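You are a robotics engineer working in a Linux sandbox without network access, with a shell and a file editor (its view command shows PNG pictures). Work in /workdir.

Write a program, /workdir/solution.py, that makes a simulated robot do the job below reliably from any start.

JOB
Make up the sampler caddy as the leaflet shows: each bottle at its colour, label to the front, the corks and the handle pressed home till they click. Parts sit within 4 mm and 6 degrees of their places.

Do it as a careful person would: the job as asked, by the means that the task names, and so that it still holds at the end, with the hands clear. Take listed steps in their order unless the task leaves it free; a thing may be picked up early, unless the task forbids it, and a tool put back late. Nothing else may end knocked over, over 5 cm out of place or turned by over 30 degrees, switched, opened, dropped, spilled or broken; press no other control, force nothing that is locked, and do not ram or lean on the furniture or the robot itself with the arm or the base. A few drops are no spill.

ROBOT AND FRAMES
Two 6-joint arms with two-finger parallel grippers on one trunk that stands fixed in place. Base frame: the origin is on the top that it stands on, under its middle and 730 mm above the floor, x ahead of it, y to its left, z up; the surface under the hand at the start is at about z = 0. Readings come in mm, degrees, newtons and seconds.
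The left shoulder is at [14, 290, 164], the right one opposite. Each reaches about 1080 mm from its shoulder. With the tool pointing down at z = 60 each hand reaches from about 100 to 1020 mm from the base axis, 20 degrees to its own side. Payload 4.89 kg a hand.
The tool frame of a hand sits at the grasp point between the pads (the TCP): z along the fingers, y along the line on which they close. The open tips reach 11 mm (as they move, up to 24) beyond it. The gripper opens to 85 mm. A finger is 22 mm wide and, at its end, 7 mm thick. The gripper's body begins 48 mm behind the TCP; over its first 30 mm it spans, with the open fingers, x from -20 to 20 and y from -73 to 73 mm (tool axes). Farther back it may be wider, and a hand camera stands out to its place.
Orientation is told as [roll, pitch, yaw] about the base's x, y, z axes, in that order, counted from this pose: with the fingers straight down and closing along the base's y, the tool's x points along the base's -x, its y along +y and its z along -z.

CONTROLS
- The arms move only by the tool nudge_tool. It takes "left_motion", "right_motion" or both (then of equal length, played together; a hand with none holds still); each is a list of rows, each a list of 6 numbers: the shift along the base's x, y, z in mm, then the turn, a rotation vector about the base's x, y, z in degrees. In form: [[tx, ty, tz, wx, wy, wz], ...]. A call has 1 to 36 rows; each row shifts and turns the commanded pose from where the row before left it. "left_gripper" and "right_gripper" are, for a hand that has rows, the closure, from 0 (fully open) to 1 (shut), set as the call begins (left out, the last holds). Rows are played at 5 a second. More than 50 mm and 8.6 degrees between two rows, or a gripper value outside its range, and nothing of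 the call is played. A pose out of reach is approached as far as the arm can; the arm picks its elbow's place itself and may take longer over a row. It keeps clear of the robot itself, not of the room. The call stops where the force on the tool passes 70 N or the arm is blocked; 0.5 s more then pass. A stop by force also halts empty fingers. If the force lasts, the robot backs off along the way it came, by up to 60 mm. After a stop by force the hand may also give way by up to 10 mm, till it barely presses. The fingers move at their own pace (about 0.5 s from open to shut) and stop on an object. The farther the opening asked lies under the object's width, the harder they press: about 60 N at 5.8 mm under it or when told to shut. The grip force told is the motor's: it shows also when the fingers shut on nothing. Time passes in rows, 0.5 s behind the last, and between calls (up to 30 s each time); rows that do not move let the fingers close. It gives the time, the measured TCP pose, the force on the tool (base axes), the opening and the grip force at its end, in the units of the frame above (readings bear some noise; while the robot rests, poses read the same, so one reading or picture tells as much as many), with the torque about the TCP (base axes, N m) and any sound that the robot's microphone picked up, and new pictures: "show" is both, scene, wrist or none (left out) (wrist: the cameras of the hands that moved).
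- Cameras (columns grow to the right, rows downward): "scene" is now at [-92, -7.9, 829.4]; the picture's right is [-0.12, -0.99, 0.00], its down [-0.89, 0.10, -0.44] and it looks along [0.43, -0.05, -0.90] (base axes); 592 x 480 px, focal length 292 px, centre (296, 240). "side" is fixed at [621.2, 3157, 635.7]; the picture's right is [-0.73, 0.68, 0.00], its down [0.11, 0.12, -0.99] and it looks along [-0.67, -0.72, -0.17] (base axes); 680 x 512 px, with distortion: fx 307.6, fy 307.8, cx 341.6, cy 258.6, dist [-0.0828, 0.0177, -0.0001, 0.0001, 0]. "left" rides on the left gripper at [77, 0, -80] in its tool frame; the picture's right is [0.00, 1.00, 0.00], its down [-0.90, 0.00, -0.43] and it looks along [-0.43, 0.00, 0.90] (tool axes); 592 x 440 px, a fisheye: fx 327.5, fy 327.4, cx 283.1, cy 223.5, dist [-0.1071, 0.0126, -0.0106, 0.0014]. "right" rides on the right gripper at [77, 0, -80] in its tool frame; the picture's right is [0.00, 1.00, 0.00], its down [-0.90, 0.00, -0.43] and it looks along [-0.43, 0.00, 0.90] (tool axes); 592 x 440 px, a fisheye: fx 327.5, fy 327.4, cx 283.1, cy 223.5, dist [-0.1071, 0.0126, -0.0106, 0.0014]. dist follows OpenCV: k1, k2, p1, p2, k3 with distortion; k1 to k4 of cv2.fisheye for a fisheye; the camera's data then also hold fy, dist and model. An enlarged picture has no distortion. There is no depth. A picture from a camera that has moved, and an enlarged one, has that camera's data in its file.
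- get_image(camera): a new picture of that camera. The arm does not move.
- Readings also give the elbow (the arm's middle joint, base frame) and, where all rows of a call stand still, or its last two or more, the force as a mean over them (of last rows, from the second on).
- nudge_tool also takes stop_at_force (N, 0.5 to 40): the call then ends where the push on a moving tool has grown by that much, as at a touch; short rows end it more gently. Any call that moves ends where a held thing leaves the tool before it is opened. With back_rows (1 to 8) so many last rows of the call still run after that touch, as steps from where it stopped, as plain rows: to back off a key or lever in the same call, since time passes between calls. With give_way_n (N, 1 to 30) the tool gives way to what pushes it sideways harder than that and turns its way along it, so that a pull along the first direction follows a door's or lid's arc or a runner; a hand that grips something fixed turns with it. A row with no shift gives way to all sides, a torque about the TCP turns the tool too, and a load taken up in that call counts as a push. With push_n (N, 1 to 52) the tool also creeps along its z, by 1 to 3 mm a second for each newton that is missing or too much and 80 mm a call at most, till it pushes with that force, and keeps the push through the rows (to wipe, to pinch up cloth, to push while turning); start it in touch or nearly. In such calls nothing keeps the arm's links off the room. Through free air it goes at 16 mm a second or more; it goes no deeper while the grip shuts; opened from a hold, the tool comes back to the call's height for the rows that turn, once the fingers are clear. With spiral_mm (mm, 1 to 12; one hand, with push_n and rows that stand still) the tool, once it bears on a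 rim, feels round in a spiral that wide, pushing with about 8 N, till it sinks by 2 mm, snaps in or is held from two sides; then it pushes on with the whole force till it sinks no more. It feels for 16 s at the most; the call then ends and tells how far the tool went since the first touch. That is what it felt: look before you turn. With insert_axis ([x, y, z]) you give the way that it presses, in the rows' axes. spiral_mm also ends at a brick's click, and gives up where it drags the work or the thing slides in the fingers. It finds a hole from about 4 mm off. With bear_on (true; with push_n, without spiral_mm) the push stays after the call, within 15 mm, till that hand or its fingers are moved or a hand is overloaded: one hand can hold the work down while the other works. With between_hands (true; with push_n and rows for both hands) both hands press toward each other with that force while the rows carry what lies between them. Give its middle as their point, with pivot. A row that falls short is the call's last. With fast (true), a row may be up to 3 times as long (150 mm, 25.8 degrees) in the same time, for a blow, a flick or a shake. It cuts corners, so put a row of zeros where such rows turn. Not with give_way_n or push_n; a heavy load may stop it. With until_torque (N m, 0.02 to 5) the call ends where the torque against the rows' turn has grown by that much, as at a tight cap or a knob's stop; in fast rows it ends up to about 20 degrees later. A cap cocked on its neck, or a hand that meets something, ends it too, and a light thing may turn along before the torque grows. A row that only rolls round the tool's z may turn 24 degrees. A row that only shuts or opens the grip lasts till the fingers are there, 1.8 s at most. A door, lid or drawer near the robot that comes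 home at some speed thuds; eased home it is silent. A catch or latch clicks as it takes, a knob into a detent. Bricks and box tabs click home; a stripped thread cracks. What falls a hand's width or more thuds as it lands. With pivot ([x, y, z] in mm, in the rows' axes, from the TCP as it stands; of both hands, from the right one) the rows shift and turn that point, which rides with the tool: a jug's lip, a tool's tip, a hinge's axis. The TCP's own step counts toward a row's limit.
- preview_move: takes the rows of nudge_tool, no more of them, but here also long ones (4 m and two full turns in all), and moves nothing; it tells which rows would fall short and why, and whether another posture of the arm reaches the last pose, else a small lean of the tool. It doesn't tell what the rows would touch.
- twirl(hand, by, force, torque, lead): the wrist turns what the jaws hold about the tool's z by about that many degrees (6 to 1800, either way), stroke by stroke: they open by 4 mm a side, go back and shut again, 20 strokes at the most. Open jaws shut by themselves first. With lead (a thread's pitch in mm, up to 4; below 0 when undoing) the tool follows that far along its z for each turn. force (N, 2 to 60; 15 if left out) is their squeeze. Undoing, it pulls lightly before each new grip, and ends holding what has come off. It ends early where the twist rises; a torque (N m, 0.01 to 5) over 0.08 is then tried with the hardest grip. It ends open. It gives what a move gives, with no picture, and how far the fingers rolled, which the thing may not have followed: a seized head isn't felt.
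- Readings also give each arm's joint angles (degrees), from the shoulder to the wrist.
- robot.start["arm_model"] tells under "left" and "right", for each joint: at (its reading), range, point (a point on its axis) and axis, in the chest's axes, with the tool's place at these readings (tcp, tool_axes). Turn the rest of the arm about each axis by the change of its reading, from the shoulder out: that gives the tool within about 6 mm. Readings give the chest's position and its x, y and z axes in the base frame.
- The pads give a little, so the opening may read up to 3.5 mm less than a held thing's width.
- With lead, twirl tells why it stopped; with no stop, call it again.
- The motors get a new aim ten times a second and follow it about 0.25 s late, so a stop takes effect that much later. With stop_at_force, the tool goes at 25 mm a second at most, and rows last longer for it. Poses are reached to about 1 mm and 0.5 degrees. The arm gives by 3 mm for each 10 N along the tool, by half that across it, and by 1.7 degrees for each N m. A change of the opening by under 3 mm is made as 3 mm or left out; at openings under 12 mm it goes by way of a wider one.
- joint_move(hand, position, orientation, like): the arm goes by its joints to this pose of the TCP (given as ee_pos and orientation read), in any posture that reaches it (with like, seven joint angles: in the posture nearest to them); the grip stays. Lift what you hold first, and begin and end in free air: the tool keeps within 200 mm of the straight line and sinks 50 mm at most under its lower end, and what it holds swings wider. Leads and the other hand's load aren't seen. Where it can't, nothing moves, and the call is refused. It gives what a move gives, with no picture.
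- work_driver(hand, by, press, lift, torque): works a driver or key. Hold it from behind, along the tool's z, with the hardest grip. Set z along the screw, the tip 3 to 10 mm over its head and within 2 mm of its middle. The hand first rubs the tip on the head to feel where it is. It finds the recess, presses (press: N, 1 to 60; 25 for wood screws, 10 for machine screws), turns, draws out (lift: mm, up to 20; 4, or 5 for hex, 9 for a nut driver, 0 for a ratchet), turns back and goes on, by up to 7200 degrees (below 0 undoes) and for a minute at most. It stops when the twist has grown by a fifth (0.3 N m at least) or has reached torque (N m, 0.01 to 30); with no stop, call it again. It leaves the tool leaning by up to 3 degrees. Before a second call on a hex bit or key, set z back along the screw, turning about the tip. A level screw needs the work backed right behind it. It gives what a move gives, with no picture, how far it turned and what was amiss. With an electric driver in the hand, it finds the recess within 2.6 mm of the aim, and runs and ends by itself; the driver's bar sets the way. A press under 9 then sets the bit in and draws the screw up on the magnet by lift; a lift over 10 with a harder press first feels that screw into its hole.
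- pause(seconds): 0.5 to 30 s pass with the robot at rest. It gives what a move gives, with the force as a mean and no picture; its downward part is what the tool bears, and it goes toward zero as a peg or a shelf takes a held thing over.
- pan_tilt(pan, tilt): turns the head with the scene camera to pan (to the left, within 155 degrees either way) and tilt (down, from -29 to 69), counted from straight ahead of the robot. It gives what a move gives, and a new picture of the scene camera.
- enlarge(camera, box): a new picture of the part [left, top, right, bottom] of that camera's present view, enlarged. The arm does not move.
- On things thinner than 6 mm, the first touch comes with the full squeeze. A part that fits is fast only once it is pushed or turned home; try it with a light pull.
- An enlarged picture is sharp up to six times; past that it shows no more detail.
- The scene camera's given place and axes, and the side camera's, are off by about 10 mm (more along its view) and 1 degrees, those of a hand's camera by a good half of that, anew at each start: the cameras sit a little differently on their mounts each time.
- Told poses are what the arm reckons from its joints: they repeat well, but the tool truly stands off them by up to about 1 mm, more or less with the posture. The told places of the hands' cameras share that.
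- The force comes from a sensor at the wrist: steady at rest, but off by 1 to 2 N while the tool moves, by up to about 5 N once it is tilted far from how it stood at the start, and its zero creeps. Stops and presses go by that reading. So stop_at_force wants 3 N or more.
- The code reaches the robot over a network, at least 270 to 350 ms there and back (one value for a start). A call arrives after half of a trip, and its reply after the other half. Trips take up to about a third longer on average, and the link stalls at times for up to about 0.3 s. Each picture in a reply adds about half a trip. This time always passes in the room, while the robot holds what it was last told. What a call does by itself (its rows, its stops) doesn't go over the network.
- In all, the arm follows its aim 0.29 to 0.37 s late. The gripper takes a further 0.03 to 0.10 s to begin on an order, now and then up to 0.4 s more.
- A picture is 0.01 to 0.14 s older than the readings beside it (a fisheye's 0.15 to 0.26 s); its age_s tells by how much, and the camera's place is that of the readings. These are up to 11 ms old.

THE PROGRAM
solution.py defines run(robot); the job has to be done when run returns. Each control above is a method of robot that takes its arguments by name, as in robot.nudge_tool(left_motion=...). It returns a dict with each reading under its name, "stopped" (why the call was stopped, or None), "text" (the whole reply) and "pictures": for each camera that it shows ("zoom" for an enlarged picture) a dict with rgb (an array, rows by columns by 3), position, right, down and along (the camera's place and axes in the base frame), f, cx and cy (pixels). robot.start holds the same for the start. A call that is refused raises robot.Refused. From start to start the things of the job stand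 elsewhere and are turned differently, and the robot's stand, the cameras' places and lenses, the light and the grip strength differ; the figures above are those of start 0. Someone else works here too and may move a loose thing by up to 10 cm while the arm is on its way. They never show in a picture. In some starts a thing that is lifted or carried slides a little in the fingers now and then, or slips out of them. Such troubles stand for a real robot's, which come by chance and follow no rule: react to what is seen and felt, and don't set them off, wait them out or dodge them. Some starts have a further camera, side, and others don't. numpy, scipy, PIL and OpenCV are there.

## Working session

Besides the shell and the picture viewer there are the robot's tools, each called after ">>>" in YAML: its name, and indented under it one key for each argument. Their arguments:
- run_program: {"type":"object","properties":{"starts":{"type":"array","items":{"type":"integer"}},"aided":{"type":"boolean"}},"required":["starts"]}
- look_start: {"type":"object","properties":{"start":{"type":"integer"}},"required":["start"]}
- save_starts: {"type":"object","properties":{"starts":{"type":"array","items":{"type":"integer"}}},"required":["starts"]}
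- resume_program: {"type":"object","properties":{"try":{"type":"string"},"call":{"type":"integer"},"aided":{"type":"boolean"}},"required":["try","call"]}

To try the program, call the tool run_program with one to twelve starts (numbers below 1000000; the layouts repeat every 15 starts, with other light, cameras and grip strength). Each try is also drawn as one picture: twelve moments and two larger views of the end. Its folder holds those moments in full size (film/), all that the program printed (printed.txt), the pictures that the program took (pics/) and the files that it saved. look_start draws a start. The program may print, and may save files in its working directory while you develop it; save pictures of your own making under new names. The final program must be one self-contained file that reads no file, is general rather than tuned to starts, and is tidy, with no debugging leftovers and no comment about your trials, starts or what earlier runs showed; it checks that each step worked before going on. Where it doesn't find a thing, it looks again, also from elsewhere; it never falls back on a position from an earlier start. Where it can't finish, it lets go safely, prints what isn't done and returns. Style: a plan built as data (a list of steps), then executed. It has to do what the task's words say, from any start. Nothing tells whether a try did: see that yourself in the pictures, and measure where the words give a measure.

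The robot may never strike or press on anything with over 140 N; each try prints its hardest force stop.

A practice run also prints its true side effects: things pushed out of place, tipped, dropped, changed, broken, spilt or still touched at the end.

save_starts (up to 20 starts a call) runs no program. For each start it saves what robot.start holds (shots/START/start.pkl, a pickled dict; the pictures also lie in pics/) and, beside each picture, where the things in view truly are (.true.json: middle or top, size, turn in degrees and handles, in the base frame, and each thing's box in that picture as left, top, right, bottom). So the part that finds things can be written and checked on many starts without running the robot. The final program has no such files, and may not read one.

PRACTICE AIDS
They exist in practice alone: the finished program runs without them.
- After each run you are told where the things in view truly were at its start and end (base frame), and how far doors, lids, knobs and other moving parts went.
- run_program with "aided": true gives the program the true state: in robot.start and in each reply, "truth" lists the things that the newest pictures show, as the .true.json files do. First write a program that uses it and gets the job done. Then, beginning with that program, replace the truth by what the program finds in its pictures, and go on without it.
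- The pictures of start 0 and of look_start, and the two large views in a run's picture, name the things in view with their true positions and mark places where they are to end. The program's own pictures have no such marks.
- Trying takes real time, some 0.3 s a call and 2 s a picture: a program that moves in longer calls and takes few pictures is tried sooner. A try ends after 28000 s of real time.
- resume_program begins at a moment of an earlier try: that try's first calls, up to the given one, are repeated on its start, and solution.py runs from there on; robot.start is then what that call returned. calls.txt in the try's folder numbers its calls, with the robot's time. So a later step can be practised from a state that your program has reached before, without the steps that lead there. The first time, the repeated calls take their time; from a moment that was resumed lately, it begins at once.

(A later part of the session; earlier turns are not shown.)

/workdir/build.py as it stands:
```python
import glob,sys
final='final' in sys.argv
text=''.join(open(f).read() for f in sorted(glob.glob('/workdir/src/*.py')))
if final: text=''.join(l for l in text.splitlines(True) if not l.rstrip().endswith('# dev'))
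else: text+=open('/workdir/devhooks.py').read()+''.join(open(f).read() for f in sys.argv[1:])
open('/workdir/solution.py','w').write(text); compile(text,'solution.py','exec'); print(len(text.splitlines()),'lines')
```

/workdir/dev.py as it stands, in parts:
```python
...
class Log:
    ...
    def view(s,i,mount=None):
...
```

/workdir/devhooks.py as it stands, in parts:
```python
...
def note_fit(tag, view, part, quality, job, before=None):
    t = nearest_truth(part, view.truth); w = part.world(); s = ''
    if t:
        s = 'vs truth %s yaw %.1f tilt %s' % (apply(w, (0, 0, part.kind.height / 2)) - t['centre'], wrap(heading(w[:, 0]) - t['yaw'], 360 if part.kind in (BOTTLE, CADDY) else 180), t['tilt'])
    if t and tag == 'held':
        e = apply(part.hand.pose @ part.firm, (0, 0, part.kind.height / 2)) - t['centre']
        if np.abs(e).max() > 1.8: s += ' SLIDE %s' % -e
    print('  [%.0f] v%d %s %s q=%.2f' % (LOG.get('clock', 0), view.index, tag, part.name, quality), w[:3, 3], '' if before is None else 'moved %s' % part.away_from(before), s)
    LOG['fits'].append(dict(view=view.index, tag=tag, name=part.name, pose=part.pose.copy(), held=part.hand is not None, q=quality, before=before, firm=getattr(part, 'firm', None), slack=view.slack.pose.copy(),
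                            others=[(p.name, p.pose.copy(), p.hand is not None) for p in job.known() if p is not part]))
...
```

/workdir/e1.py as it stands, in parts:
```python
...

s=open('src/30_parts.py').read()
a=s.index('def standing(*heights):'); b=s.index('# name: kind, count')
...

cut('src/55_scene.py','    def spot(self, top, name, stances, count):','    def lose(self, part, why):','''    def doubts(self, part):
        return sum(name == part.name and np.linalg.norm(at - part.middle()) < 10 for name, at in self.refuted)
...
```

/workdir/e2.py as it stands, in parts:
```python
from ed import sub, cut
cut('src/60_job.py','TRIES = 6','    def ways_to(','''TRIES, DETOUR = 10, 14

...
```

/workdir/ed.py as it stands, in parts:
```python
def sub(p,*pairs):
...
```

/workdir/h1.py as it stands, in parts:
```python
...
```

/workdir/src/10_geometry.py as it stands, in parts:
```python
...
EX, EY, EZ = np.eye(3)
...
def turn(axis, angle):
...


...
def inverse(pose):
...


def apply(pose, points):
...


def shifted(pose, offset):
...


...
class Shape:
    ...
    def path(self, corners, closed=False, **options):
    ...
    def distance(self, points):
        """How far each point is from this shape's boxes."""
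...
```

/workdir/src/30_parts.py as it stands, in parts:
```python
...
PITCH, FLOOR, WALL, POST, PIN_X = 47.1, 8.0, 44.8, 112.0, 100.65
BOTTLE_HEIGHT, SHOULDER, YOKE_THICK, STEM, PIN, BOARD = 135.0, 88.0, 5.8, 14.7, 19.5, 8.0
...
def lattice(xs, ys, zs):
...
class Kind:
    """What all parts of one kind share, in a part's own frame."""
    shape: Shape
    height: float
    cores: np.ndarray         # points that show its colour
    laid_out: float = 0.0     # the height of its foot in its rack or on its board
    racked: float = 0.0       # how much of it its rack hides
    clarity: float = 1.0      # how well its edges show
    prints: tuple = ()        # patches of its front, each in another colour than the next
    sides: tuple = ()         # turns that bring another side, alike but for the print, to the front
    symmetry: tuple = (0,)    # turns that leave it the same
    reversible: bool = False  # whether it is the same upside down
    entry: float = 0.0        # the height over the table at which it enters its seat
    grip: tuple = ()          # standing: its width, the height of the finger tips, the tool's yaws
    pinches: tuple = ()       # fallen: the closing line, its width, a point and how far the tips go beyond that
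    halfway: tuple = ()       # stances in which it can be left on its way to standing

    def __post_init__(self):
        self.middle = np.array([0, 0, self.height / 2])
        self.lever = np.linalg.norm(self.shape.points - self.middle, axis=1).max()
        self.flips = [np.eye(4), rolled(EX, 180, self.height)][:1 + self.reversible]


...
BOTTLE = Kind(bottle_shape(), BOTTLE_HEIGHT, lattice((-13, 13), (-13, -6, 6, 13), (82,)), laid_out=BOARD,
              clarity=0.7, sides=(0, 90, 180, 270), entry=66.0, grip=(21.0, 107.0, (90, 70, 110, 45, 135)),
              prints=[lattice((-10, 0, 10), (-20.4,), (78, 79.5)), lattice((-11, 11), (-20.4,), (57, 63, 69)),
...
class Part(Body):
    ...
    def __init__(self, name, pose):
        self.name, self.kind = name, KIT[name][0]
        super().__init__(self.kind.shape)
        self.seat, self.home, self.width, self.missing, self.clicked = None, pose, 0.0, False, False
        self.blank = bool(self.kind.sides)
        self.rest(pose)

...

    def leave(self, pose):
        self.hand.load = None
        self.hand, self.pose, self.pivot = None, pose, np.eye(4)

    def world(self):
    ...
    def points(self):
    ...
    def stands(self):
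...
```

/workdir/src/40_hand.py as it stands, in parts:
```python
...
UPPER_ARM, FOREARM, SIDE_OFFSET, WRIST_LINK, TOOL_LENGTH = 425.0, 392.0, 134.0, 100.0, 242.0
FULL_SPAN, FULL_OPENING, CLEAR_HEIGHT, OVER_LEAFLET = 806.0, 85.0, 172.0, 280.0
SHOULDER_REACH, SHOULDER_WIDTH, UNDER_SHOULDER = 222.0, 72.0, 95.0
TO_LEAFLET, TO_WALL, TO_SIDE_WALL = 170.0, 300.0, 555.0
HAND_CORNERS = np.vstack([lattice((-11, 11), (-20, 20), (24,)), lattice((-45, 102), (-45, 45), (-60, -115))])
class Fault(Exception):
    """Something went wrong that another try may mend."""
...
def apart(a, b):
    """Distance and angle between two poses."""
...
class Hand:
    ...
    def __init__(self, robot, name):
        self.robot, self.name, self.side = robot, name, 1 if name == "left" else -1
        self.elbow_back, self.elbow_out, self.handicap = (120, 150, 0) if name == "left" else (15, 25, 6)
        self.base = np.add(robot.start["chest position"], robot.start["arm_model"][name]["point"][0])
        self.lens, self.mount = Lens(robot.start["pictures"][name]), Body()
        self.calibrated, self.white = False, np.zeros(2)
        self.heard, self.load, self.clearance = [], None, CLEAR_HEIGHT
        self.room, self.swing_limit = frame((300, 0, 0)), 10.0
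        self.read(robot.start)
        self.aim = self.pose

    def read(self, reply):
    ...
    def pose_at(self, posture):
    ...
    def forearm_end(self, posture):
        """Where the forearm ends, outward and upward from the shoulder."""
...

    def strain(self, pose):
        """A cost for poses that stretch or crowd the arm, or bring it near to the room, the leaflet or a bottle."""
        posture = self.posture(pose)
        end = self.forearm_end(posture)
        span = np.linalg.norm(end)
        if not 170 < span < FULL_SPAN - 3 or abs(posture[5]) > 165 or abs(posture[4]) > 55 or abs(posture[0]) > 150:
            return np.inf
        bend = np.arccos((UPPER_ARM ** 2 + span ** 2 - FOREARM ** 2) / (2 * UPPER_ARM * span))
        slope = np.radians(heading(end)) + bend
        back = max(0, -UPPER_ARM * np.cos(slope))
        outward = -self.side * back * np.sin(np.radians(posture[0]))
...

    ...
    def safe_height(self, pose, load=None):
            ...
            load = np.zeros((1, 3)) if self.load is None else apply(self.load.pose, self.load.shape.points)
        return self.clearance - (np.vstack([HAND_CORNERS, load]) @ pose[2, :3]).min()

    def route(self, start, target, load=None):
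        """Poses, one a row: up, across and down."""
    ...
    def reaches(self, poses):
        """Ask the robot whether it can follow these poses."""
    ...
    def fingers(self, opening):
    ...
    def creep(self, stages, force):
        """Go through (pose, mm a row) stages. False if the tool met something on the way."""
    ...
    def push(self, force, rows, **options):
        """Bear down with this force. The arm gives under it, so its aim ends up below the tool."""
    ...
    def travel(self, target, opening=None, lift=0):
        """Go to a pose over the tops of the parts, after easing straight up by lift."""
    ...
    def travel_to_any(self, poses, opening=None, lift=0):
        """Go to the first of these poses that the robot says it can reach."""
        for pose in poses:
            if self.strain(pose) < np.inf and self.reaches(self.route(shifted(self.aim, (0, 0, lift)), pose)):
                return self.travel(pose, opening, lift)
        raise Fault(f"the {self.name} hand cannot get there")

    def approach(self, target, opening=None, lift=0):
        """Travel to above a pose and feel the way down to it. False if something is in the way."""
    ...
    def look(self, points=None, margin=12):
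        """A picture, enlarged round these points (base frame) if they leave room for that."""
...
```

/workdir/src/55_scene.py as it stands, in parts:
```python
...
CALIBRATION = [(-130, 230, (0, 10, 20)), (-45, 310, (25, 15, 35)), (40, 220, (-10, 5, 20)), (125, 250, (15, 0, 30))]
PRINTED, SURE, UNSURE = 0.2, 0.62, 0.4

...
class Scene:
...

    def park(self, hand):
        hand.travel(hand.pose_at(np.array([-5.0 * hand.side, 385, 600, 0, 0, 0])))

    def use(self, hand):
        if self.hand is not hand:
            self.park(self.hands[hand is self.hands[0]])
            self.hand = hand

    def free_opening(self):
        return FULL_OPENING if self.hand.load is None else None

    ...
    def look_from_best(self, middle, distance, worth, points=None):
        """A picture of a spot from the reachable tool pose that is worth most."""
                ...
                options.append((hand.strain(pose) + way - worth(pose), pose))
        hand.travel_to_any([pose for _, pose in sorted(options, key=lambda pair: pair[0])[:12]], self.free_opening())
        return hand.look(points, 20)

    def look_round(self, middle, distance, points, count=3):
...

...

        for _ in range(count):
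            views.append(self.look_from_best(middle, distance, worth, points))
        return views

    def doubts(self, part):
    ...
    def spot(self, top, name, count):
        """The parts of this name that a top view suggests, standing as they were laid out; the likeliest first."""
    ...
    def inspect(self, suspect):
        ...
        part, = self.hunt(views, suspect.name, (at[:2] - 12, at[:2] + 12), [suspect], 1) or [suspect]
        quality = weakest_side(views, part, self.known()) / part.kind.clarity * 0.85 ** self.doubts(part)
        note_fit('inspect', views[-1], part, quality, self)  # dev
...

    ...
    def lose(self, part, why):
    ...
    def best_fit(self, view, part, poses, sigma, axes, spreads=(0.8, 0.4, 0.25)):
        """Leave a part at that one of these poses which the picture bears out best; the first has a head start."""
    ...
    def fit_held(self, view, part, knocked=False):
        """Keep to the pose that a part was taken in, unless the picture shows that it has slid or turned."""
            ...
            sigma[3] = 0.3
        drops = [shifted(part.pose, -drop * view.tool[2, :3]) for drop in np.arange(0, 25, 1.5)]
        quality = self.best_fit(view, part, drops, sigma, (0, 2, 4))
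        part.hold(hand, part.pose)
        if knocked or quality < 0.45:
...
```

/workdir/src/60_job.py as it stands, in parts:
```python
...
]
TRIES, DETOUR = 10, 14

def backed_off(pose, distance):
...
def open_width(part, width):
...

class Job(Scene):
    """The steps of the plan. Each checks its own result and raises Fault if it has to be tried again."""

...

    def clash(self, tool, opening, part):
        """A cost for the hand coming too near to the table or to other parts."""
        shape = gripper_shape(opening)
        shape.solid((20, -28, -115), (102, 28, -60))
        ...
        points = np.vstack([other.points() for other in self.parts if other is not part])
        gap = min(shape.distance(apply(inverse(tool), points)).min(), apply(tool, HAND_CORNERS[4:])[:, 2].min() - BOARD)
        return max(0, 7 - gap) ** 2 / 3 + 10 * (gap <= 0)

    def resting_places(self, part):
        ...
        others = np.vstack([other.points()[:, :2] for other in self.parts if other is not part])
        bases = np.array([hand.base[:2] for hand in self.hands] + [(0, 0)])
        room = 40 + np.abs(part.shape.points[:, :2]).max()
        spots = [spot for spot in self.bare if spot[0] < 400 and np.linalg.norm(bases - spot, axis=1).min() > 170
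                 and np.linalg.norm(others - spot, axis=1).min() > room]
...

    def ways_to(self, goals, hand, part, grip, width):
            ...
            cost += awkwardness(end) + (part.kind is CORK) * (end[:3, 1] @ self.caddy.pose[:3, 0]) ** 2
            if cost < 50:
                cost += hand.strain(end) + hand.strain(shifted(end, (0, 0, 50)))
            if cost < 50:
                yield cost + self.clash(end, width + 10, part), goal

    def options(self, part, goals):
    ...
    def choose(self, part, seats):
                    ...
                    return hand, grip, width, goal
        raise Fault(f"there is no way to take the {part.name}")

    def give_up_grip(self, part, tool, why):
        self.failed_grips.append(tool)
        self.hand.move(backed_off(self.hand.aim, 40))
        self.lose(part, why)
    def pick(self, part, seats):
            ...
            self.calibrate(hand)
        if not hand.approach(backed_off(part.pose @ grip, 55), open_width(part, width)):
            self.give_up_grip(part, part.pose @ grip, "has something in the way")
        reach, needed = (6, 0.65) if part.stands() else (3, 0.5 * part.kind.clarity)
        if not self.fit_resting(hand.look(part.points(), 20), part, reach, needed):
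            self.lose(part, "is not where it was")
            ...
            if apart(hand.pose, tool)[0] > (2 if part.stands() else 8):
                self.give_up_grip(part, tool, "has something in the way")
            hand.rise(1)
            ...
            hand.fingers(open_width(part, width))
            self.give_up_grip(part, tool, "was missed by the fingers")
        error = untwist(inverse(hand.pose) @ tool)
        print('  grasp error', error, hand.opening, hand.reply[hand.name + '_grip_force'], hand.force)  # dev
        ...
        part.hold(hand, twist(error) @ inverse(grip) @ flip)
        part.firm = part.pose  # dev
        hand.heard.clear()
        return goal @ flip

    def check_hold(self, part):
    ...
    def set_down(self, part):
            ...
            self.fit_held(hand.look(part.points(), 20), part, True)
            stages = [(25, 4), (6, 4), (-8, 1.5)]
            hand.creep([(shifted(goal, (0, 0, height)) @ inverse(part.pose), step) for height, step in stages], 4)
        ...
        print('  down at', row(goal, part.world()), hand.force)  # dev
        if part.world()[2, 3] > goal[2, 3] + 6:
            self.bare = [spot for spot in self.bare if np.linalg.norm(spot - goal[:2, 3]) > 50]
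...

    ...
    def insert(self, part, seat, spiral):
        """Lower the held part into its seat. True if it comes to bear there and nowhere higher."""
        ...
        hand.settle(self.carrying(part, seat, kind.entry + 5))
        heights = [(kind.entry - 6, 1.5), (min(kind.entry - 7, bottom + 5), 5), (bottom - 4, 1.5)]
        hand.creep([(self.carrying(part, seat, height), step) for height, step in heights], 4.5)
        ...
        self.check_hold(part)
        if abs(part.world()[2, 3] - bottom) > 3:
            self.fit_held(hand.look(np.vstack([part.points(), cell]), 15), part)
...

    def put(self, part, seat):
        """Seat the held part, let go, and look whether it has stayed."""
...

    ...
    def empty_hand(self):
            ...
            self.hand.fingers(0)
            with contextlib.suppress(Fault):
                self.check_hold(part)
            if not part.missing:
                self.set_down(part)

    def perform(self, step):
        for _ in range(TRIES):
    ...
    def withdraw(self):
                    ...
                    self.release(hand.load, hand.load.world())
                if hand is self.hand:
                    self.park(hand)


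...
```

```bash
cd /workdir && cat g2.py g3.py; ls runs | tail -20
```

```text
# offline: plan the picks for all layouts with the new strain
from dev import *
import json, builtins
NAMES = {'sampler caddy': 'caddy', 'caddy divider': 'divider', 'neck yoke': 'yoke', 'wood topped cork': 'cork', 'caddy handle': 'handle',
         'lemon sampler bottle': 'lemon bottle', 'melon sampler bottle': 'melon bottle', 'pistachio sampler bottle': 'pistachio bottle', 'aniseed sampler bottle': 'aniseed bottle'}
def job_of(s):
    class R: start=pickle.load(open(f'shots/{s}/start.pkl','rb'))
    j=Job(R)
    for f in glob.glob(f'shots/{s}/**/*.true.json',recursive=True):
        d=json.load(open(f)); d=d['things'] if isinstance(d,dict) else d
        for t in d:
            if t['name'] in NAMES:
                n=NAMES[t['name']]; k=KIT[n][0]; p=upright(t['centre'][0],t['centre'][1],k.laid_out,t['yaw'])
                if not any(q.name==n and np.linalg.norm(q.pose[:3,3]-p[:3,3])<20 for q in j.parts): j.parts.append(Part(n,p))
    if len(j.parts)<12: return None
    j.caddy=[p for p in j.parts if p.name=='caddy'][0]
    places = np.array([part.pose[:2, 3] for part in j.parts]); across = np.linalg.svd(places - places.mean(0))[2][1]
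    for h in j.hands: h.room = upright(*places.mean(0), 0, wrap(heading(across), 180)); h.reaches=lambda p:True
    j.use=lambda h:setattr(j,'hand',h); j.hand=j.hands[0]; j.mind_shoulders(); return j
if __name__=='__main__':
  for s in range(15):
    j=job_of(s)
    if j is None: continue
    out=[]; P=builtins.print; builtins.print=lambda *a:out.append('%s %.1f%s'%(a[1][:3],a[2],'R'*(a[3]=='right')))
    lim=j.hands[0].swing_limit
    B=dict(zip(CELLS,['lemon bottle','melon bottle','pistachio bottle','aniseed bottle']))
    for st in PLAN:
        if st[0]!='fit': continue
        n=B[st[2]] if st[1]=='bottle' else st[1]; c=[p for p in j.parts if p.name==n and p.seat is None]
        if not c: continue
        part=c[0]; slot=upright(st[2],0,st[3])
        try:
            _,_,_,goal=j.choose(part,[j.caddy.pose@slot@upright(0,0,0,sp) for sp in part.kind.symmetry]); part.pose=goal; part.seat=slot; j.mind_shoulders()
        except Fault: out.append(n+' FAIL')
    builtins.print=P; print(s,len(j.parts),j.hand.room[:2,3].round(),'%.0f lim %.0f'%(heading(j.hand.room[:,0]),lim),' '.join(out))
# offline: plan picks for fallen parts
from g2 import *
import time
from h1 import load
P=builtins.print
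for i in [int(a) for a in sys.argv[1:]]:
    x,vs=load(i); c=np.array(x['true']['centre']); at=c[:2]
    part=Part(x['name'],Hunt(vs,x['name']).candidates(at-6,at+6,1)[0]); refine(vs,[part],[(part,part.pose,[2,2,2,2,2,2])],x['known'],(2,1.2,.7,.4)); part.rest(part.pose)
    j=job_of(int(x['run'])%15); j.parts=x['known']+[part]; j.caddy=[p for p in j.parts if p.name=='caddy'][0]
    j.bare=TopView([x['L'].view(k) for k in range(7)],*TABLE).bare_spots(); j.mind_shoulders()
    z=dict(divider=FLOOR,bottle=FLOOR,cork=CORK_SEAT,yoke=POST,handle=HANDLE_SEAT)[x['name'].split()[-1]]; xx=CELLS[0] if 'cork' in x['name'] else 0
    seats=[j.caddy.pose@upright(xx,0,z)@upright(0,0,0,s) for s in part.kind.symmetry if not part.blank]
    t0=time.time(); P(i,'t%d z%d'%(x['true']['tilt'],c[2]),end=' ')
    try: j.choose(part,seats)
    except Fault as f: P(f)
    P('    %.0fs'%(time.time()-t0))
012_start24
012_start25
012_start26
012_start28
012_start29
013_start16
013_start18
013_start23
013_start30
014_start33
014_start35
014_start36
014_start38
014_start40
015_start46
015_start48
015_start49
015_start51
015_start53
015_start56
```

```bash
cd /workdir && cp -r src old/src_v5 && cat > /tmp/p1.py <<'EOF'
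import sys; sys.path.insert(0,'/workdir')
from ed import *
sub('src/40_hand.py',
('''SHOULDER_REACH, SHOULDER_WIDTH, UNDER_SHOULDER = 222.0, 72.0, 95.0
''','''SHOULDER_REACH, SHOULDER_WIDTH, UNDER_SHOULDER, WRIST_RADIUS = 222.0, 72.0, 95.0, 75.0
'''),
('''        self.read(robot.start)
        self.aim = self.pose
''','''        self.ready = self.pose_at(np.array([-5.0 * self.side, 385, 520, 0, 0, 0]))
        self.stowed = self.pose_at(np.array([-45.0 * self.side, 150, 1030, -90, 45 * self.side, 0]))
        self.read(robot.start)
        self.aim = self.pose
'''),
('''    def strain(self, pose):
''','''    def wrist_points(self, pose):
        """Points along the housings that lie across the forearm's end."""
        posture = self.posture(pose)
        outward, upward = self.forearm_end(posture)
        across = lattice((outward,), np.linspace(0, -self.side * SIDE_OFFSET, 4), (upward,))
        return self.base + across @ turn(EZ, posture[0]).T

    def strain(self, pose):
'''),
('''        return self.clearance - (np.vstack([HAND_CORNERS, load]) @ pose[2, :3]).min()
''','''        under_wrist = self.wrist_points(pose)[0, 2] - WRIST_RADIUS - pose[2, 3]
        return self.clearance - min((np.vstack([HAND_CORNERS, load]) @ pose[2, :3]).min(), under_wrist)
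'''),
('''        """Go to the first of these poses that the robot says it can reach."""
        for pose in poses:
            if self.strain(pose) < np.inf and self.reaches(self.route(shifted(self.aim, (0, 0, lift)), pose)):
                return self.travel(pose, opening, lift)
        raise Fault(f"the {self.name} hand cannot get there")
''','''        """Go to the first of these poses that the robot says it can reach, from here or else from the ready pose."""
        poses = [pose for pose in poses if self.strain(pose) < np.inf]
        for pose in poses:
            if self.reaches(self.route(shifted(self.aim, (0, 0, lift)), pose)):
                return self.travel(pose, opening, lift)
        if not poses or not self.get_ready(lift):
            raise Fault(f"the {self.name} hand cannot get there")
        return self.travel_to_any(poses, opening)

    def get_ready(self, lift=0):
        """Go to the pose from which all ways are open. False if the hand is there already."""
        if apart(self.aim, self.ready)[0] < 10:
            return False
        self.travel(self.ready, lift=lift)
        return True
'''))
sub('src/30_parts.py',
('''    clarity: float = 1.0      # how well its edges show
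''',''),
('''              clarity=0.7, sides''','''              sides'''),
('''        self.blank = bool(self.kind.sides)
''','''        self.blank, self.taken = bool(self.kind.sides), None
'''),
('''    def leave(self, pose):
''','''    def slid(self):
        """How much lower the held part seems to hang than when it was taken."""
        return max(0, (self.taken - self.pose)[:3, 3] @ self.hand.pose[2, :3])

    def leave(self, pose):
'''))
sub('src/55_scene.py',
('PRINTED, SURE, UNSURE = 0.2, 0.62, 0.4','PRINTED, SURE, UNSURE = 0.2, 0.7, 0.42'),
('''    def park(self, hand):
        hand.travel(hand.pose_at(np.array([-5.0 * hand.side, 385, 600, 0, 0, 0])))

    def use(self, hand):
        if self.hand is not hand:
            self.park(self.hands[hand is self.hands[0]])
            self.hand = hand
''','''    def use(self, hand):
        """Take the other hand out of this one's way."""
        if self.hand is not hand:
            other = self.hands[hand is self.hands[0]]
            other.travel_to_any([other.stowed, other.ready][other.load is not None:])
            self.hand = hand
'''),
('''[:12]], self.free_opening())''','''[:30]], self.free_opening())'''),
('''            views.append(self.look_from_best(middle, distance, worth, points))
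        return views
''','''            with contextlib.suppress(Fault):
                views.append(self.look_from_best(middle, distance, worth, points))
        if len(views) < 2:
            raise Fault("there is no way to look from two sides")
        return views
'''),
(''' / part.kind.clarity * 0.85''',''' * 0.85'''),
('''        drops = [shifted(part.pose, -drop * view.tool[2, :3]) for drop in np.arange(0, 25, 1.5)]
        quality = self.best_fit(view, part, drops, sigma, (0, 2, 4))
''','''        rises = 1.5 * (round(part.slid() / 1.5) - np.arange(17 + (part.slid() > 6) * 6))
        slides = [shifted(part.pose, rise * view.tool[2, :3]) for rise in sorted(rises, key=abs)]
        quality = self.best_fit(view, part, slides, sigma, (0, 2, 4))
'''))
sub('src/60_job.py',
('TRIES, DETOUR = 10, 14','TRIES, DETOUR, HOPELESS = 10, 14, 45'),
('''    def clash(self, tool, opening, part):
        """A cost for the hand coming too near to the table or to other parts."""
''','''    def clash(self, hand, tool, opening, part):
        """A cost for the hand or the wrist coming too near to the table or to other parts."""
'''),
('''        gap = min(shape.distance(apply(inverse(tool), points)).min(), apply(tool, HAND_CORNERS[4:])[:, 2].min() - BOARD)
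''','''        wrist = hand.wrist_points(tool)
        gap = min(shape.distance(apply(inverse(tool), points)).min(), apply(tool, HAND_CORNERS[4:])[:, 2].min() - BOARD,
                  min(np.linalg.norm(points - wrist[:, None], axis=2).min(), wrist[0, 2] - BOARD) - WRIST_RADIUS)
'''),
('''        bases = np.array([hand.base[:2] for hand in self.hands] + [(0, 0)])
''','''        bases = np.array([hand.base[:2] for hand in self.hands])
'''),
('''if spot[0] < 400 and np.linalg.norm(bases - spot, axis=1).min() > 170''','''if 100 <= spot[0] <= 400 and np.linalg.norm(bases - spot, axis=1).min() > 240'''),
('''            if cost < 50:
                cost += hand.strain(end) + hand.strain(shifted(end, (0, 0, 50)))
            if cost < 50:
                yield cost + self.clash(end, width + 10, part), goal
''','''            if cost < HOPELESS:
                cost += hand.strain(end) + hand.strain(shifted(end, (0, 0, 50)))
            if cost < HOPELESS:
                cost += self.clash(hand, end, width + 10, part)
            if cost < HOPELESS:
                yield cost, goal
'''),
('''            if cost < 50:
                cost += self.clash(tool, open_width(part, width), part) + abs(hand.posture(hand.pose)[5] - spin) / 600
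''','''            if cost < HOPELESS:
                cost += self.clash(hand, tool, open_width(part, width), part)
                cost += abs(hand.posture(hand.pose)[5] - spin) / 600
'''),
('''        raise Fault(f"there is no way to take the {part.name}")

    def give_up_grip(self, part, tool, why):
        self.failed_grips.append(tool)
''','''        self.hand.get_ready()
        self.lose(part, "is out of reach")

    def give_up_grip(self, part, why):
'''),
('''        if not hand.approach(backed_off(part.pose @ grip, 55), open_width(part, width)):
            self.give_up_grip(part, part.pose @ grip, "has something in the way")
        reach, needed = (6, 0.65) if part.stands() else (3, 0.5 * part.kind.clarity)
''','''        self.failed_grips.append(part.pose @ grip)
        if not hand.approach(backed_off(part.pose @ grip, 55), open_width(part, width)):
            self.give_up_grip(part, "has something in the way")
        reach, needed = (6, 0.65) if part.stands() else (3, 0.45)
'''),
('''                self.give_up_grip(part, tool, "has something in the way")''','''                self.give_up_grip(part, "has something in the way")'''),
('''            self.give_up_grip(part, tool, "was missed by the fingers")
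''','''            self.give_up_grip(part, "was missed by the fingers")
        self.failed_grips.pop()
'''),
('''        part.firm = part.pose  # dev
''','''        part.taken = part.pose
'''),
('''            stages = [(25, 4), (6, 4), (-8, 1.5)]''','''            stages = [(25, 4), (6, 4), (-8 - part.slid(), 1.5)]'''),
('''goal[2, 3] + 6:''','''goal[2, 3] + 20:'''),
('''(bottom - 4, 1.5)]''','''(bottom - 4 - part.slid(), 1.5)]'''),
)
s=open('/workdir/src/60_job.py').read()
i=s.index("        if abs(part.world()[2, 3] - bottom) > 3:"); j=s.index("    def put(self, part, seat):")
s=s[:i]+'''        if not sits(part, bottom):
            self.fit_held(hand.look(np.vstack([part.points(), cell]), 15), part)
        if not sits(part, bottom) and bottom < part.world()[2, 3] < kind.entry + 1.5 and spiral:
            hand.push(8, 4, spiral_mm=spiral)
            print('  SPIRAL %.1f' % (part.world()[2, 3] - bottom), hand.force)  # dev
            if bottom + 3 < part.world()[2, 3] < kind.entry - 8:
                hand.creep([(shifted(hand.aim, (0, 0, bottom - 4 - part.world()[2, 3] - part.slid())), 2)], 4.5)
                print('  depth after %.1f' % (part.world()[2, 3] - bottom), hand.force)  # dev
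        self.check_hold(part)
        return sits(part, bottom)

'''+s[j:]
open('/workdir/src/60_job.py','w').write(s)
sub('src/60_job.py',('''class Job(Scene):
''','''def sits(part, bottom):
    """Whether a held part that has come to bear is down in its seat, whether or not it has slid in the fingers."""
    foot, as_taken = part.world()[2, 3], part.world()[2, 3] + part.slid()
    return as_taken > bottom - 3 and (foot < bottom + 3 or as_taken < WALL - 10)


class Job(Scene):
'''))
sub('devhooks.py',('part.hand.pose @ part.firm','part.hand.pose @ part.taken'),("getattr(part, 'firm', None)","part.taken"))
sub('src/60_job.py',('''                if hand is self.hand:
                    self.park(hand)
''','''                if hand is self.hand:
                    hand.get_ready()
'''))
EOF
python3 /tmp/p1.py && python3 build.py x_quiet.py && awk 'length>120 && !/# dev$/ {print FILENAME": "FNR": "length}' src/*.py; grep -n "clarity\|\.park(" src/*.py *.py | grep -v '^solution'
```

```text
1926 lines
src/50_find.py: 149: 121
src/52_hunt.py: 15: 121
src/55_scene.py: 196: 122
src/60_job.py: 90: 121
src/60_job.py: 229: 122
e3.py:5:('racked=9.0, sides=(0, 90','clarity=0.7, sides=(0, 90'),
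e3.py:6:('''    prints: tuple = ()   ''','''    clarity: float = 1.0      # how well its edges show
e3.py:8:sub('src/55_scene.py',('weakest_side(views, part, self.known()) * 0.85 **','weakest_side(views, part, self.known()) / part.kind.clarity * 0.85 **'))
e3.py:10:''','''        reach, needed = (6, 0.65) if part.stands() else (3, 0.5 * part.kind.clarity)
x_drop.py:34:        job.park(job.hand)
```

```bash
cd /workdir && cat src/50_find.py src/52_hunt.py
```

```text
# ---------------------------------------------------------------- finding parts

CELL = 2.0
BARE_TABLE = ((-0.01, -0.04), (0.02, 0.06))


def chroma(logs):
    red, green, blue = np.moveaxis(logs, -1, 0)
    return np.stack([red - green, (red + green) / 2 - blue], -1)


def hue(shade):
    """Grows from red by way of yellow and green to blue."""
    return heading(shade) % 360


def shades_of(view):
    return chroma(np.log(cv2.GaussianBlur(view.rgb, (0, 0), 1).astype(np.float32) + 4))


def white_of(views):
    """A camera's colour cast: the commonest shade near grey, which is the table's."""
    shades, white = np.vstack([shades_of(view)[20:280:3, 60:530:3].reshape(-1, 2) for view in views]), np.zeros(2)
    for radius in (0.25, 0.2, 0.15, 0.1, 0.1, 0.1):
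        distances = np.linalg.norm(shades - white, axis=1)
        white = np.median(shades[distances <= max(radius, distances.min())], axis=0)
    return white


def likeness(shades, tint):
    """From 0 to 1, how near white-balanced shades are to those between a tint's palest and deepest."""
    (pale, deep), shades = np.multiply(tint, (2, 1)), shades * (2, 1)
    share = np.clip((shades - pale) @ (deep - pale) / np.square(deep - pale).sum(), 0, 1)
    nearest = pale + share[..., None] * (deep - pale)
    miss = np.linalg.norm(shades - nearest, axis=-1) / (0.035 + 0.065 * np.linalg.norm(nearest, axis=-1))
    return (1 / (1 + miss ** 4)).astype(np.float32)


def edge_field(image):
    """Complex numbers: their angle is twice that of the edge's normal, their size is its distinctness."""
    slope = cv2.Scharr(image, -1, 1, 0, scale=1 / 32) + 1j * cv2.Scharr(image, -1, 0, 1, scale=1 / 32)
    return np.square(slope).sum(2) / (np.square(np.abs(slope)).sum(2) + 0.04 ** 2)


def ridges(image):
    slopes = [cv2.Scharr(image, -1, *order, scale=100).astype(np.int16) for order in ((1, 0), (0, 1))]
    return cv2.Canny(*slopes, 25, 50, L2gradient=True) > 0


def uncovered(view):
    """A mask of the pixels that show the room rather than the gripper."""
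    mask = view.lens.inside(np.dstack(np.meshgrid(*map(np.arange, view.lens.size))), 6).astype(np.float32)
    back = inverse(CAMERA @ view.mount.pose)
    for low, high in view.gripper.boxes:
        corners = view.lens.pixels(apply(back, lattice(*zip(low - 2, high + 2))))
        cv2.fillConvexPoly(mask, cv2.convexHull(np.clip(corners, -3000, 3000).astype(np.int32)), 0)
    return mask


class TopView:
    """Whole pictures merged into maps of level planes; only what lies in such a plane is sharp in its map."""

    def __init__(self, views, low, high):
        self.views, self.low = views, np.array(low, float)
        xs, ys = (np.arange(a, b, 5 * CELL) + 2 * CELL for a, b in zip(low, high))
        self.grid = lattice(xs, ys, (0,)).reshape(len(xs), len(ys), 3)
        self.masks = [uncovered(view) for view in views]
        self.shades = np.array([shades_of(view) for view in views]) - white_of(views)

    def merge(self, height, images, convert):
        total, weights = 0, 0.03
        for view, mask, image in zip(self.views, self.masks, images):
            local = apply(inverse(view.camera()), self.grid + height * EZ)
            steep = ((view.camera()[2, 3] - height) / np.linalg.norm(local, axis=2)) ** 3
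            maps = cv2.resize(np.dstack([view.lens.pixels(local), steep]), None, fx=5, fy=5)
            weight = view.sample(mask, maps[..., :2]) * maps[..., 2]
            total, weights = total + weight * convert(view.sample(image, maps[..., :2])), weights + weight
        return np.pad((total / weights)[1:-1, 1:-1], 1)

    def paint(self, height, tint):
        return self.merge(height, likeness(self.shades, tint), lambda image: image)

    def edges(self, height):
        return self.merge(height, [view.log for view in self.views], edge_field)

    def bare_spots(self):
        bare = cv2.blur(self.paint(0, BARE_TABLE), (41, 41))[::20, ::20]
        return self.low + np.argwhere(bare > 0.8) * 20 * CELL

    def candidates(self, name, count):
        """The likeliest poses, well apart, of a part that stands as it was laid out, each with its score."""
        def gather(image, cells, offsets):
            steps = np.rint(offsets[:, :2] / CELL).astype(int)
            return image[tuple(np.clip(cells[:, k, None] + steps[:, k], 0, image.shape[k] - 1) for k in (0, 1))]

        kind, _, *tint = KIT[name]
        stance = frame(kind.laid_out * EZ + kind.cores[0] * (-1, -1, 0))
        shape, eye = kind.shape, kind.cores[0] + 5000 * EZ
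        points, spans = shape.outline(eye), unit(shape.spans)
        level = ~shape.hides(eye, points) & (np.abs(spans[:, 2]) < 0.4) & ~shape.facing.any(1)
        level &= points[:, 2] >= kind.racked
        points, spans, cores = apply(stance, points[level]), spans[level], apply(stance, kind.cores)
        storeys = np.round(points[:, 2] / 8)
        layers = [(self.edges(points[layer, 2].mean()), points[layer], spans[layer])
                  for layer in storeys == np.unique(storeys)[:, None] if layer.mean() > 0.08]
        paint = self.paint(cores[:, 2].mean(), tint)
        cells = np.argwhere(cv2.dilate(paint, np.ones((5, 5))) > 0.4)
        best, turns = np.zeros(len(cells)), np.zeros(len(cells))
        for yaw in np.arange(0, 180, np.degrees(3.5 / np.abs(points[:, :2]).max())):
            axes = turn(EZ, yaw).T
            colour = gather(paint, cells, cores @ axes).mean(1)
            good = np.flatnonzero(colour > 0.3)
            score = sum((gather(field, cells[good], at @ axes) @ np.conj(np.square(along @ axes @ (1, -1j, 0)))).real
                        for field, at, along in layers)
            score *= np.minimum(colour[good], 0.8) / sum(len(at) for _, at, _ in layers)
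            turns[good[score > best[good]]] = yaw
            best[good] = np.maximum(best[good], score)
        middles, found = cells @ (CELL, CELL * 1j) + stance[:2, 3] @ (1, 1j) * np.exp(1j * np.radians(turns)), []
        while len(found) < count and best.max(initial=0) > 0.08:
            k = best.argmax()
            found.append((best[k], upright(*(self.low + cells[k] * CELL), 0, turns[k]) @ stance))
            best[np.abs(middles - middles[k]) < 12] = 0
        return found


def tint_shown(view, part, others):
    """How well the picture has the part's colour where the part should be; 1 if all of that is hidden."""
    cores = apply(view.place(part), part.kind.cores)
    cores = cores[view.clear(cores, others, part)]
    if not len(cores):
        return 1.0
    shades = view.sample(shades_of(view), view.lens.pixels(cores)) - view.hand.white
    return float(likeness(shades, KIT[part.name][2:]).mean())


def print_detail(sight, part, side, others):
    """Pixels for each mm of this side's print; 0 if it is turned away or hidden."""
    place, points = sight.place(part) @ upright(0, 0, 0, side), np.vstack(part.kind.prints)
    ray = inverse(place)[:3, 3] - points.mean(0)
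    if -unit(ray)[1] < 0.2 or not sight.clear(apply(place, points), others, part).all():
        return 0.0
    return -unit(ray)[1] * sight.lens.focal[0] / np.linalg.norm(ray)


def print_colours(view, part, side):
    place = view.place(part) @ upright(0, 0, 0, side)
    return np.array([view.sample(view.log, view.lens.pixels(apply(place, patch))).mean(0) for patch in part.kind.prints])


def print_contrast(view, part, side):
    return float(np.linalg.norm(np.diff(print_colours(view, part, side), axis=0), axis=1).min())


def bottle_spin(view, bottle):
    """By how much a held bottle is turned about its axis from its pose, going by its shoulder's front edge."""
    strip = lattice(np.linspace(-14, 14, 29), np.arange(-20.5, -14, 0.12), (SHOULDER,)).reshape(29, -1, 3)
    strip = strip[view.clear(apply(view.place(bottle), strip[:, 27]))]
    if len(strip) < 15:
        return 0.0
    spins, sharpness = np.arange(-15, 15.1, 0.5), []
    for spin in spins:
        image = view.sample(view.log, view.lens.pixels(apply(view.place(bottle) @ upright(0, 0, 0, spin), strip)))
        sharpness.append(np.square(np.diff(image.mean(0), axis=0)).sum())
    spin = spins[np.argmax(sharpness)]
    return spin if abs(spin) > 1.2 and max(sharpness) > 2.6 * np.median(sharpness) else 0.0


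class Hunt:
    """Finds a part that may lie anyhow: many random poses are scored against the pictures, and the best bred on."""

    def __init__(self, views, name):
        self.views, self.random = views, np.random.default_rng(0)
        self.kind, _, *tint = KIT[name]
        shape, middle = self.kind.shape, self.kind.middle
        plain = np.flatnonzero(~shape.facing.any(1))
        some = plain[np.linspace(0, len(plain) - 1, 36).astype(int)]
        self.points = (shape.points + shape.corners * shape.radii[:, None] - middle)[some]
        self.spans, self.radii = unit(shape.spans[some]), (shape.radii * ~shape.corners.any(1))[some]
        self.cores, self.masks = self.kind.cores - middle, [uncovered(view) for view in views]
        self.paints = [likeness(shades_of(view) - view.hand.white, tint) * mask for view, mask in zip(views, self.masks)]
        self.fields = [edge_field(view.log) * ridges(view.log) * mask for view, mask in zip(views, self.masks)]

    @staticmethod
    def lookup(image, pixels):
        return image[np.clip(pixels.imag, 0, len(image) - 1).astype(int),
                     np.clip(pixels.real, 0, image.shape[1] - 1).astype(int)]

    @staticmethod
    def project(view, axes, middles, points):
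        """Where these points of each pose lie in the picture, as complex numbers, and how many pixels a mm is."""
        back = inverse(view.camera())
        local = (points @ (back[:3, :3] @ axes).transpose(0, 2, 1) + apply(back, middles)[:, None]).astype(np.float32)
        return (view.lens.pixels(local) + 0.5) @ (1, 1j), view.lens.focal[0] / np.maximum(local[..., 2], 50)

    def colour(self, axes, middles, points):
        """For each pose, how well these points show the part's colour, and in how many pictures they lie."""
        paint, count = 0, 0
        for view, image, mask in zip(self.views, self.paints, self.masks):
            pixels = self.project(view, axes, middles, points)[0]
            paint, count = paint + self.lookup(image, pixels).mean(1), count + self.lookup(mask, pixels).mean(1)
        return paint / np.maximum(count, 3), np.maximum(count, 3)

    def scores(self, axes, middles, blur=1.0, stride=1):
        """How well the pictures show the part's edges, to within blur (mm), and its colour."""
        total, chunks = np.zeros(len(axes)), np.array_split(np.arange(len(axes)), len(axes) // 2000 + 1)
        points, spans, radii = self.points[::stride], self.spans[::stride], self.radii[::stride]
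        for view, field in zip(self.views, self.fields):
            sigma = max(1, blur * view.lens.focal[0] / view.camera()[2, 3])
            field = cv2.GaussianBlur(np.dstack([field.real, field.imag]), (0, 0), sigma) @ (1, 1j) * 2.5 * sigma
            field /= np.maximum(np.abs(field), 1)
            for some in chunks:
                pixels, scale = self.project(view, axes[some], middles[some], points)
                along = self.project(view, axes[some], middles[some], points + spans)[0] - pixels
                normals = 1j * along / (np.abs(along) + 1e-6)
                total[some] += (self.lookup(field, pixels + normals * radii * scale) * normals.conj() ** 2).real.mean(1)
        colour, count = np.hstack([self.colour(axes[some], middles[some], self.cores) for some in chunks])
        sunk = np.maximum(0, -2 - middles[:, 2] - (axes[:, 2] @ self.points.T).min(1))
        return total / count * np.minimum(colour + 0.15, 0.8) - 0.02 * sunk

    def guesses(self, low, high, count):
        """Poses that are about square to the table or lean about a level edge, and have the colour in place."""
        random, n = self.random, 12 * count
        lean = np.where(random.random(n) < 0.5, random.normal(0, 3, n), random.uniform(-45, 45, n))
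        turns = Rotation.from_euler("xz", np.c_[lean, random.uniform(0, 360, n)], degrees=True)
        axes = turns.as_matrix() @ Rotation.create_group("O").as_matrix()[random.integers(24, size=n)]
        ground = random.uniform(0, np.where(random.random(n) < 0.8, 25, 150))
        middles = np.c_[random.uniform(low, high, (n, 2)), ground - (axes[:, 2] @ self.points.T).min(1)]
        best = np.argsort(-self.colour(axes, middles, self.cores[[0, -1]])[0].clip(0, 0.7) - 0.1 * random.random(n))
        return axes[best[:count]], middles[best[:count]]

    @staticmethod
    def distinct(axes, middles, scores, cell, count):
        """The best poses, no two of which have their middles in the same cell."""
        order = np.argsort(-scores)
        first = np.unique(np.floor(middles[order] / cell), axis=0, return_index=True)[1]
        best = order[np.sort(first)[:count]]
        return axes[best], middles[best]

    def candidates(self, low, high, count):
        """The likeliest poses within these bounds."""
        size, rounds = 2 + self.kind.lever / 20, 2 + int(np.prod(np.subtract(high, low)) / 22000)
        axes, middles = map(np.concatenate, zip(*[self.guesses(low, high, 15000) for _ in range(rounds)]))
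        scores = self.scores(axes, middles, size, 2)
        for share, kept, brood in ((1, 2500, 16), (0.7, 800, 30), (0.45, 300, 60), (0.3, 100, 120), (0.18, 60, 150)):
            axes, middles = self.distinct(axes, middles, scores, 2 * size, kept)
            steps = self.random.normal(0, share * size, (len(axes), brood, 6)) * (np.arange(brood) > 0)[:, None]
            steps, parents = steps.reshape(-1, 6), np.repeat(np.arange(len(axes)), brood)
            axes = Rotation.from_rotvec(steps[:, 3:] * 1.3 / self.kind.lever).as_matrix() @ axes[parents]
            middles = middles[parents] + steps[:, :3]
            scores = self.scores(axes, middles, max(share * size, 1))
            best = scores.reshape(-1, brood).argmax(1) + np.arange(0, len(scores), brood)
            axes, middles, scores = axes[best], middles[best], scores[best]
        return [frame(middle - turned @ self.kind.middle, turned)
                for turned, middle in zip(*self.distinct(axes, middles, scores, 3 * size, count))]
```

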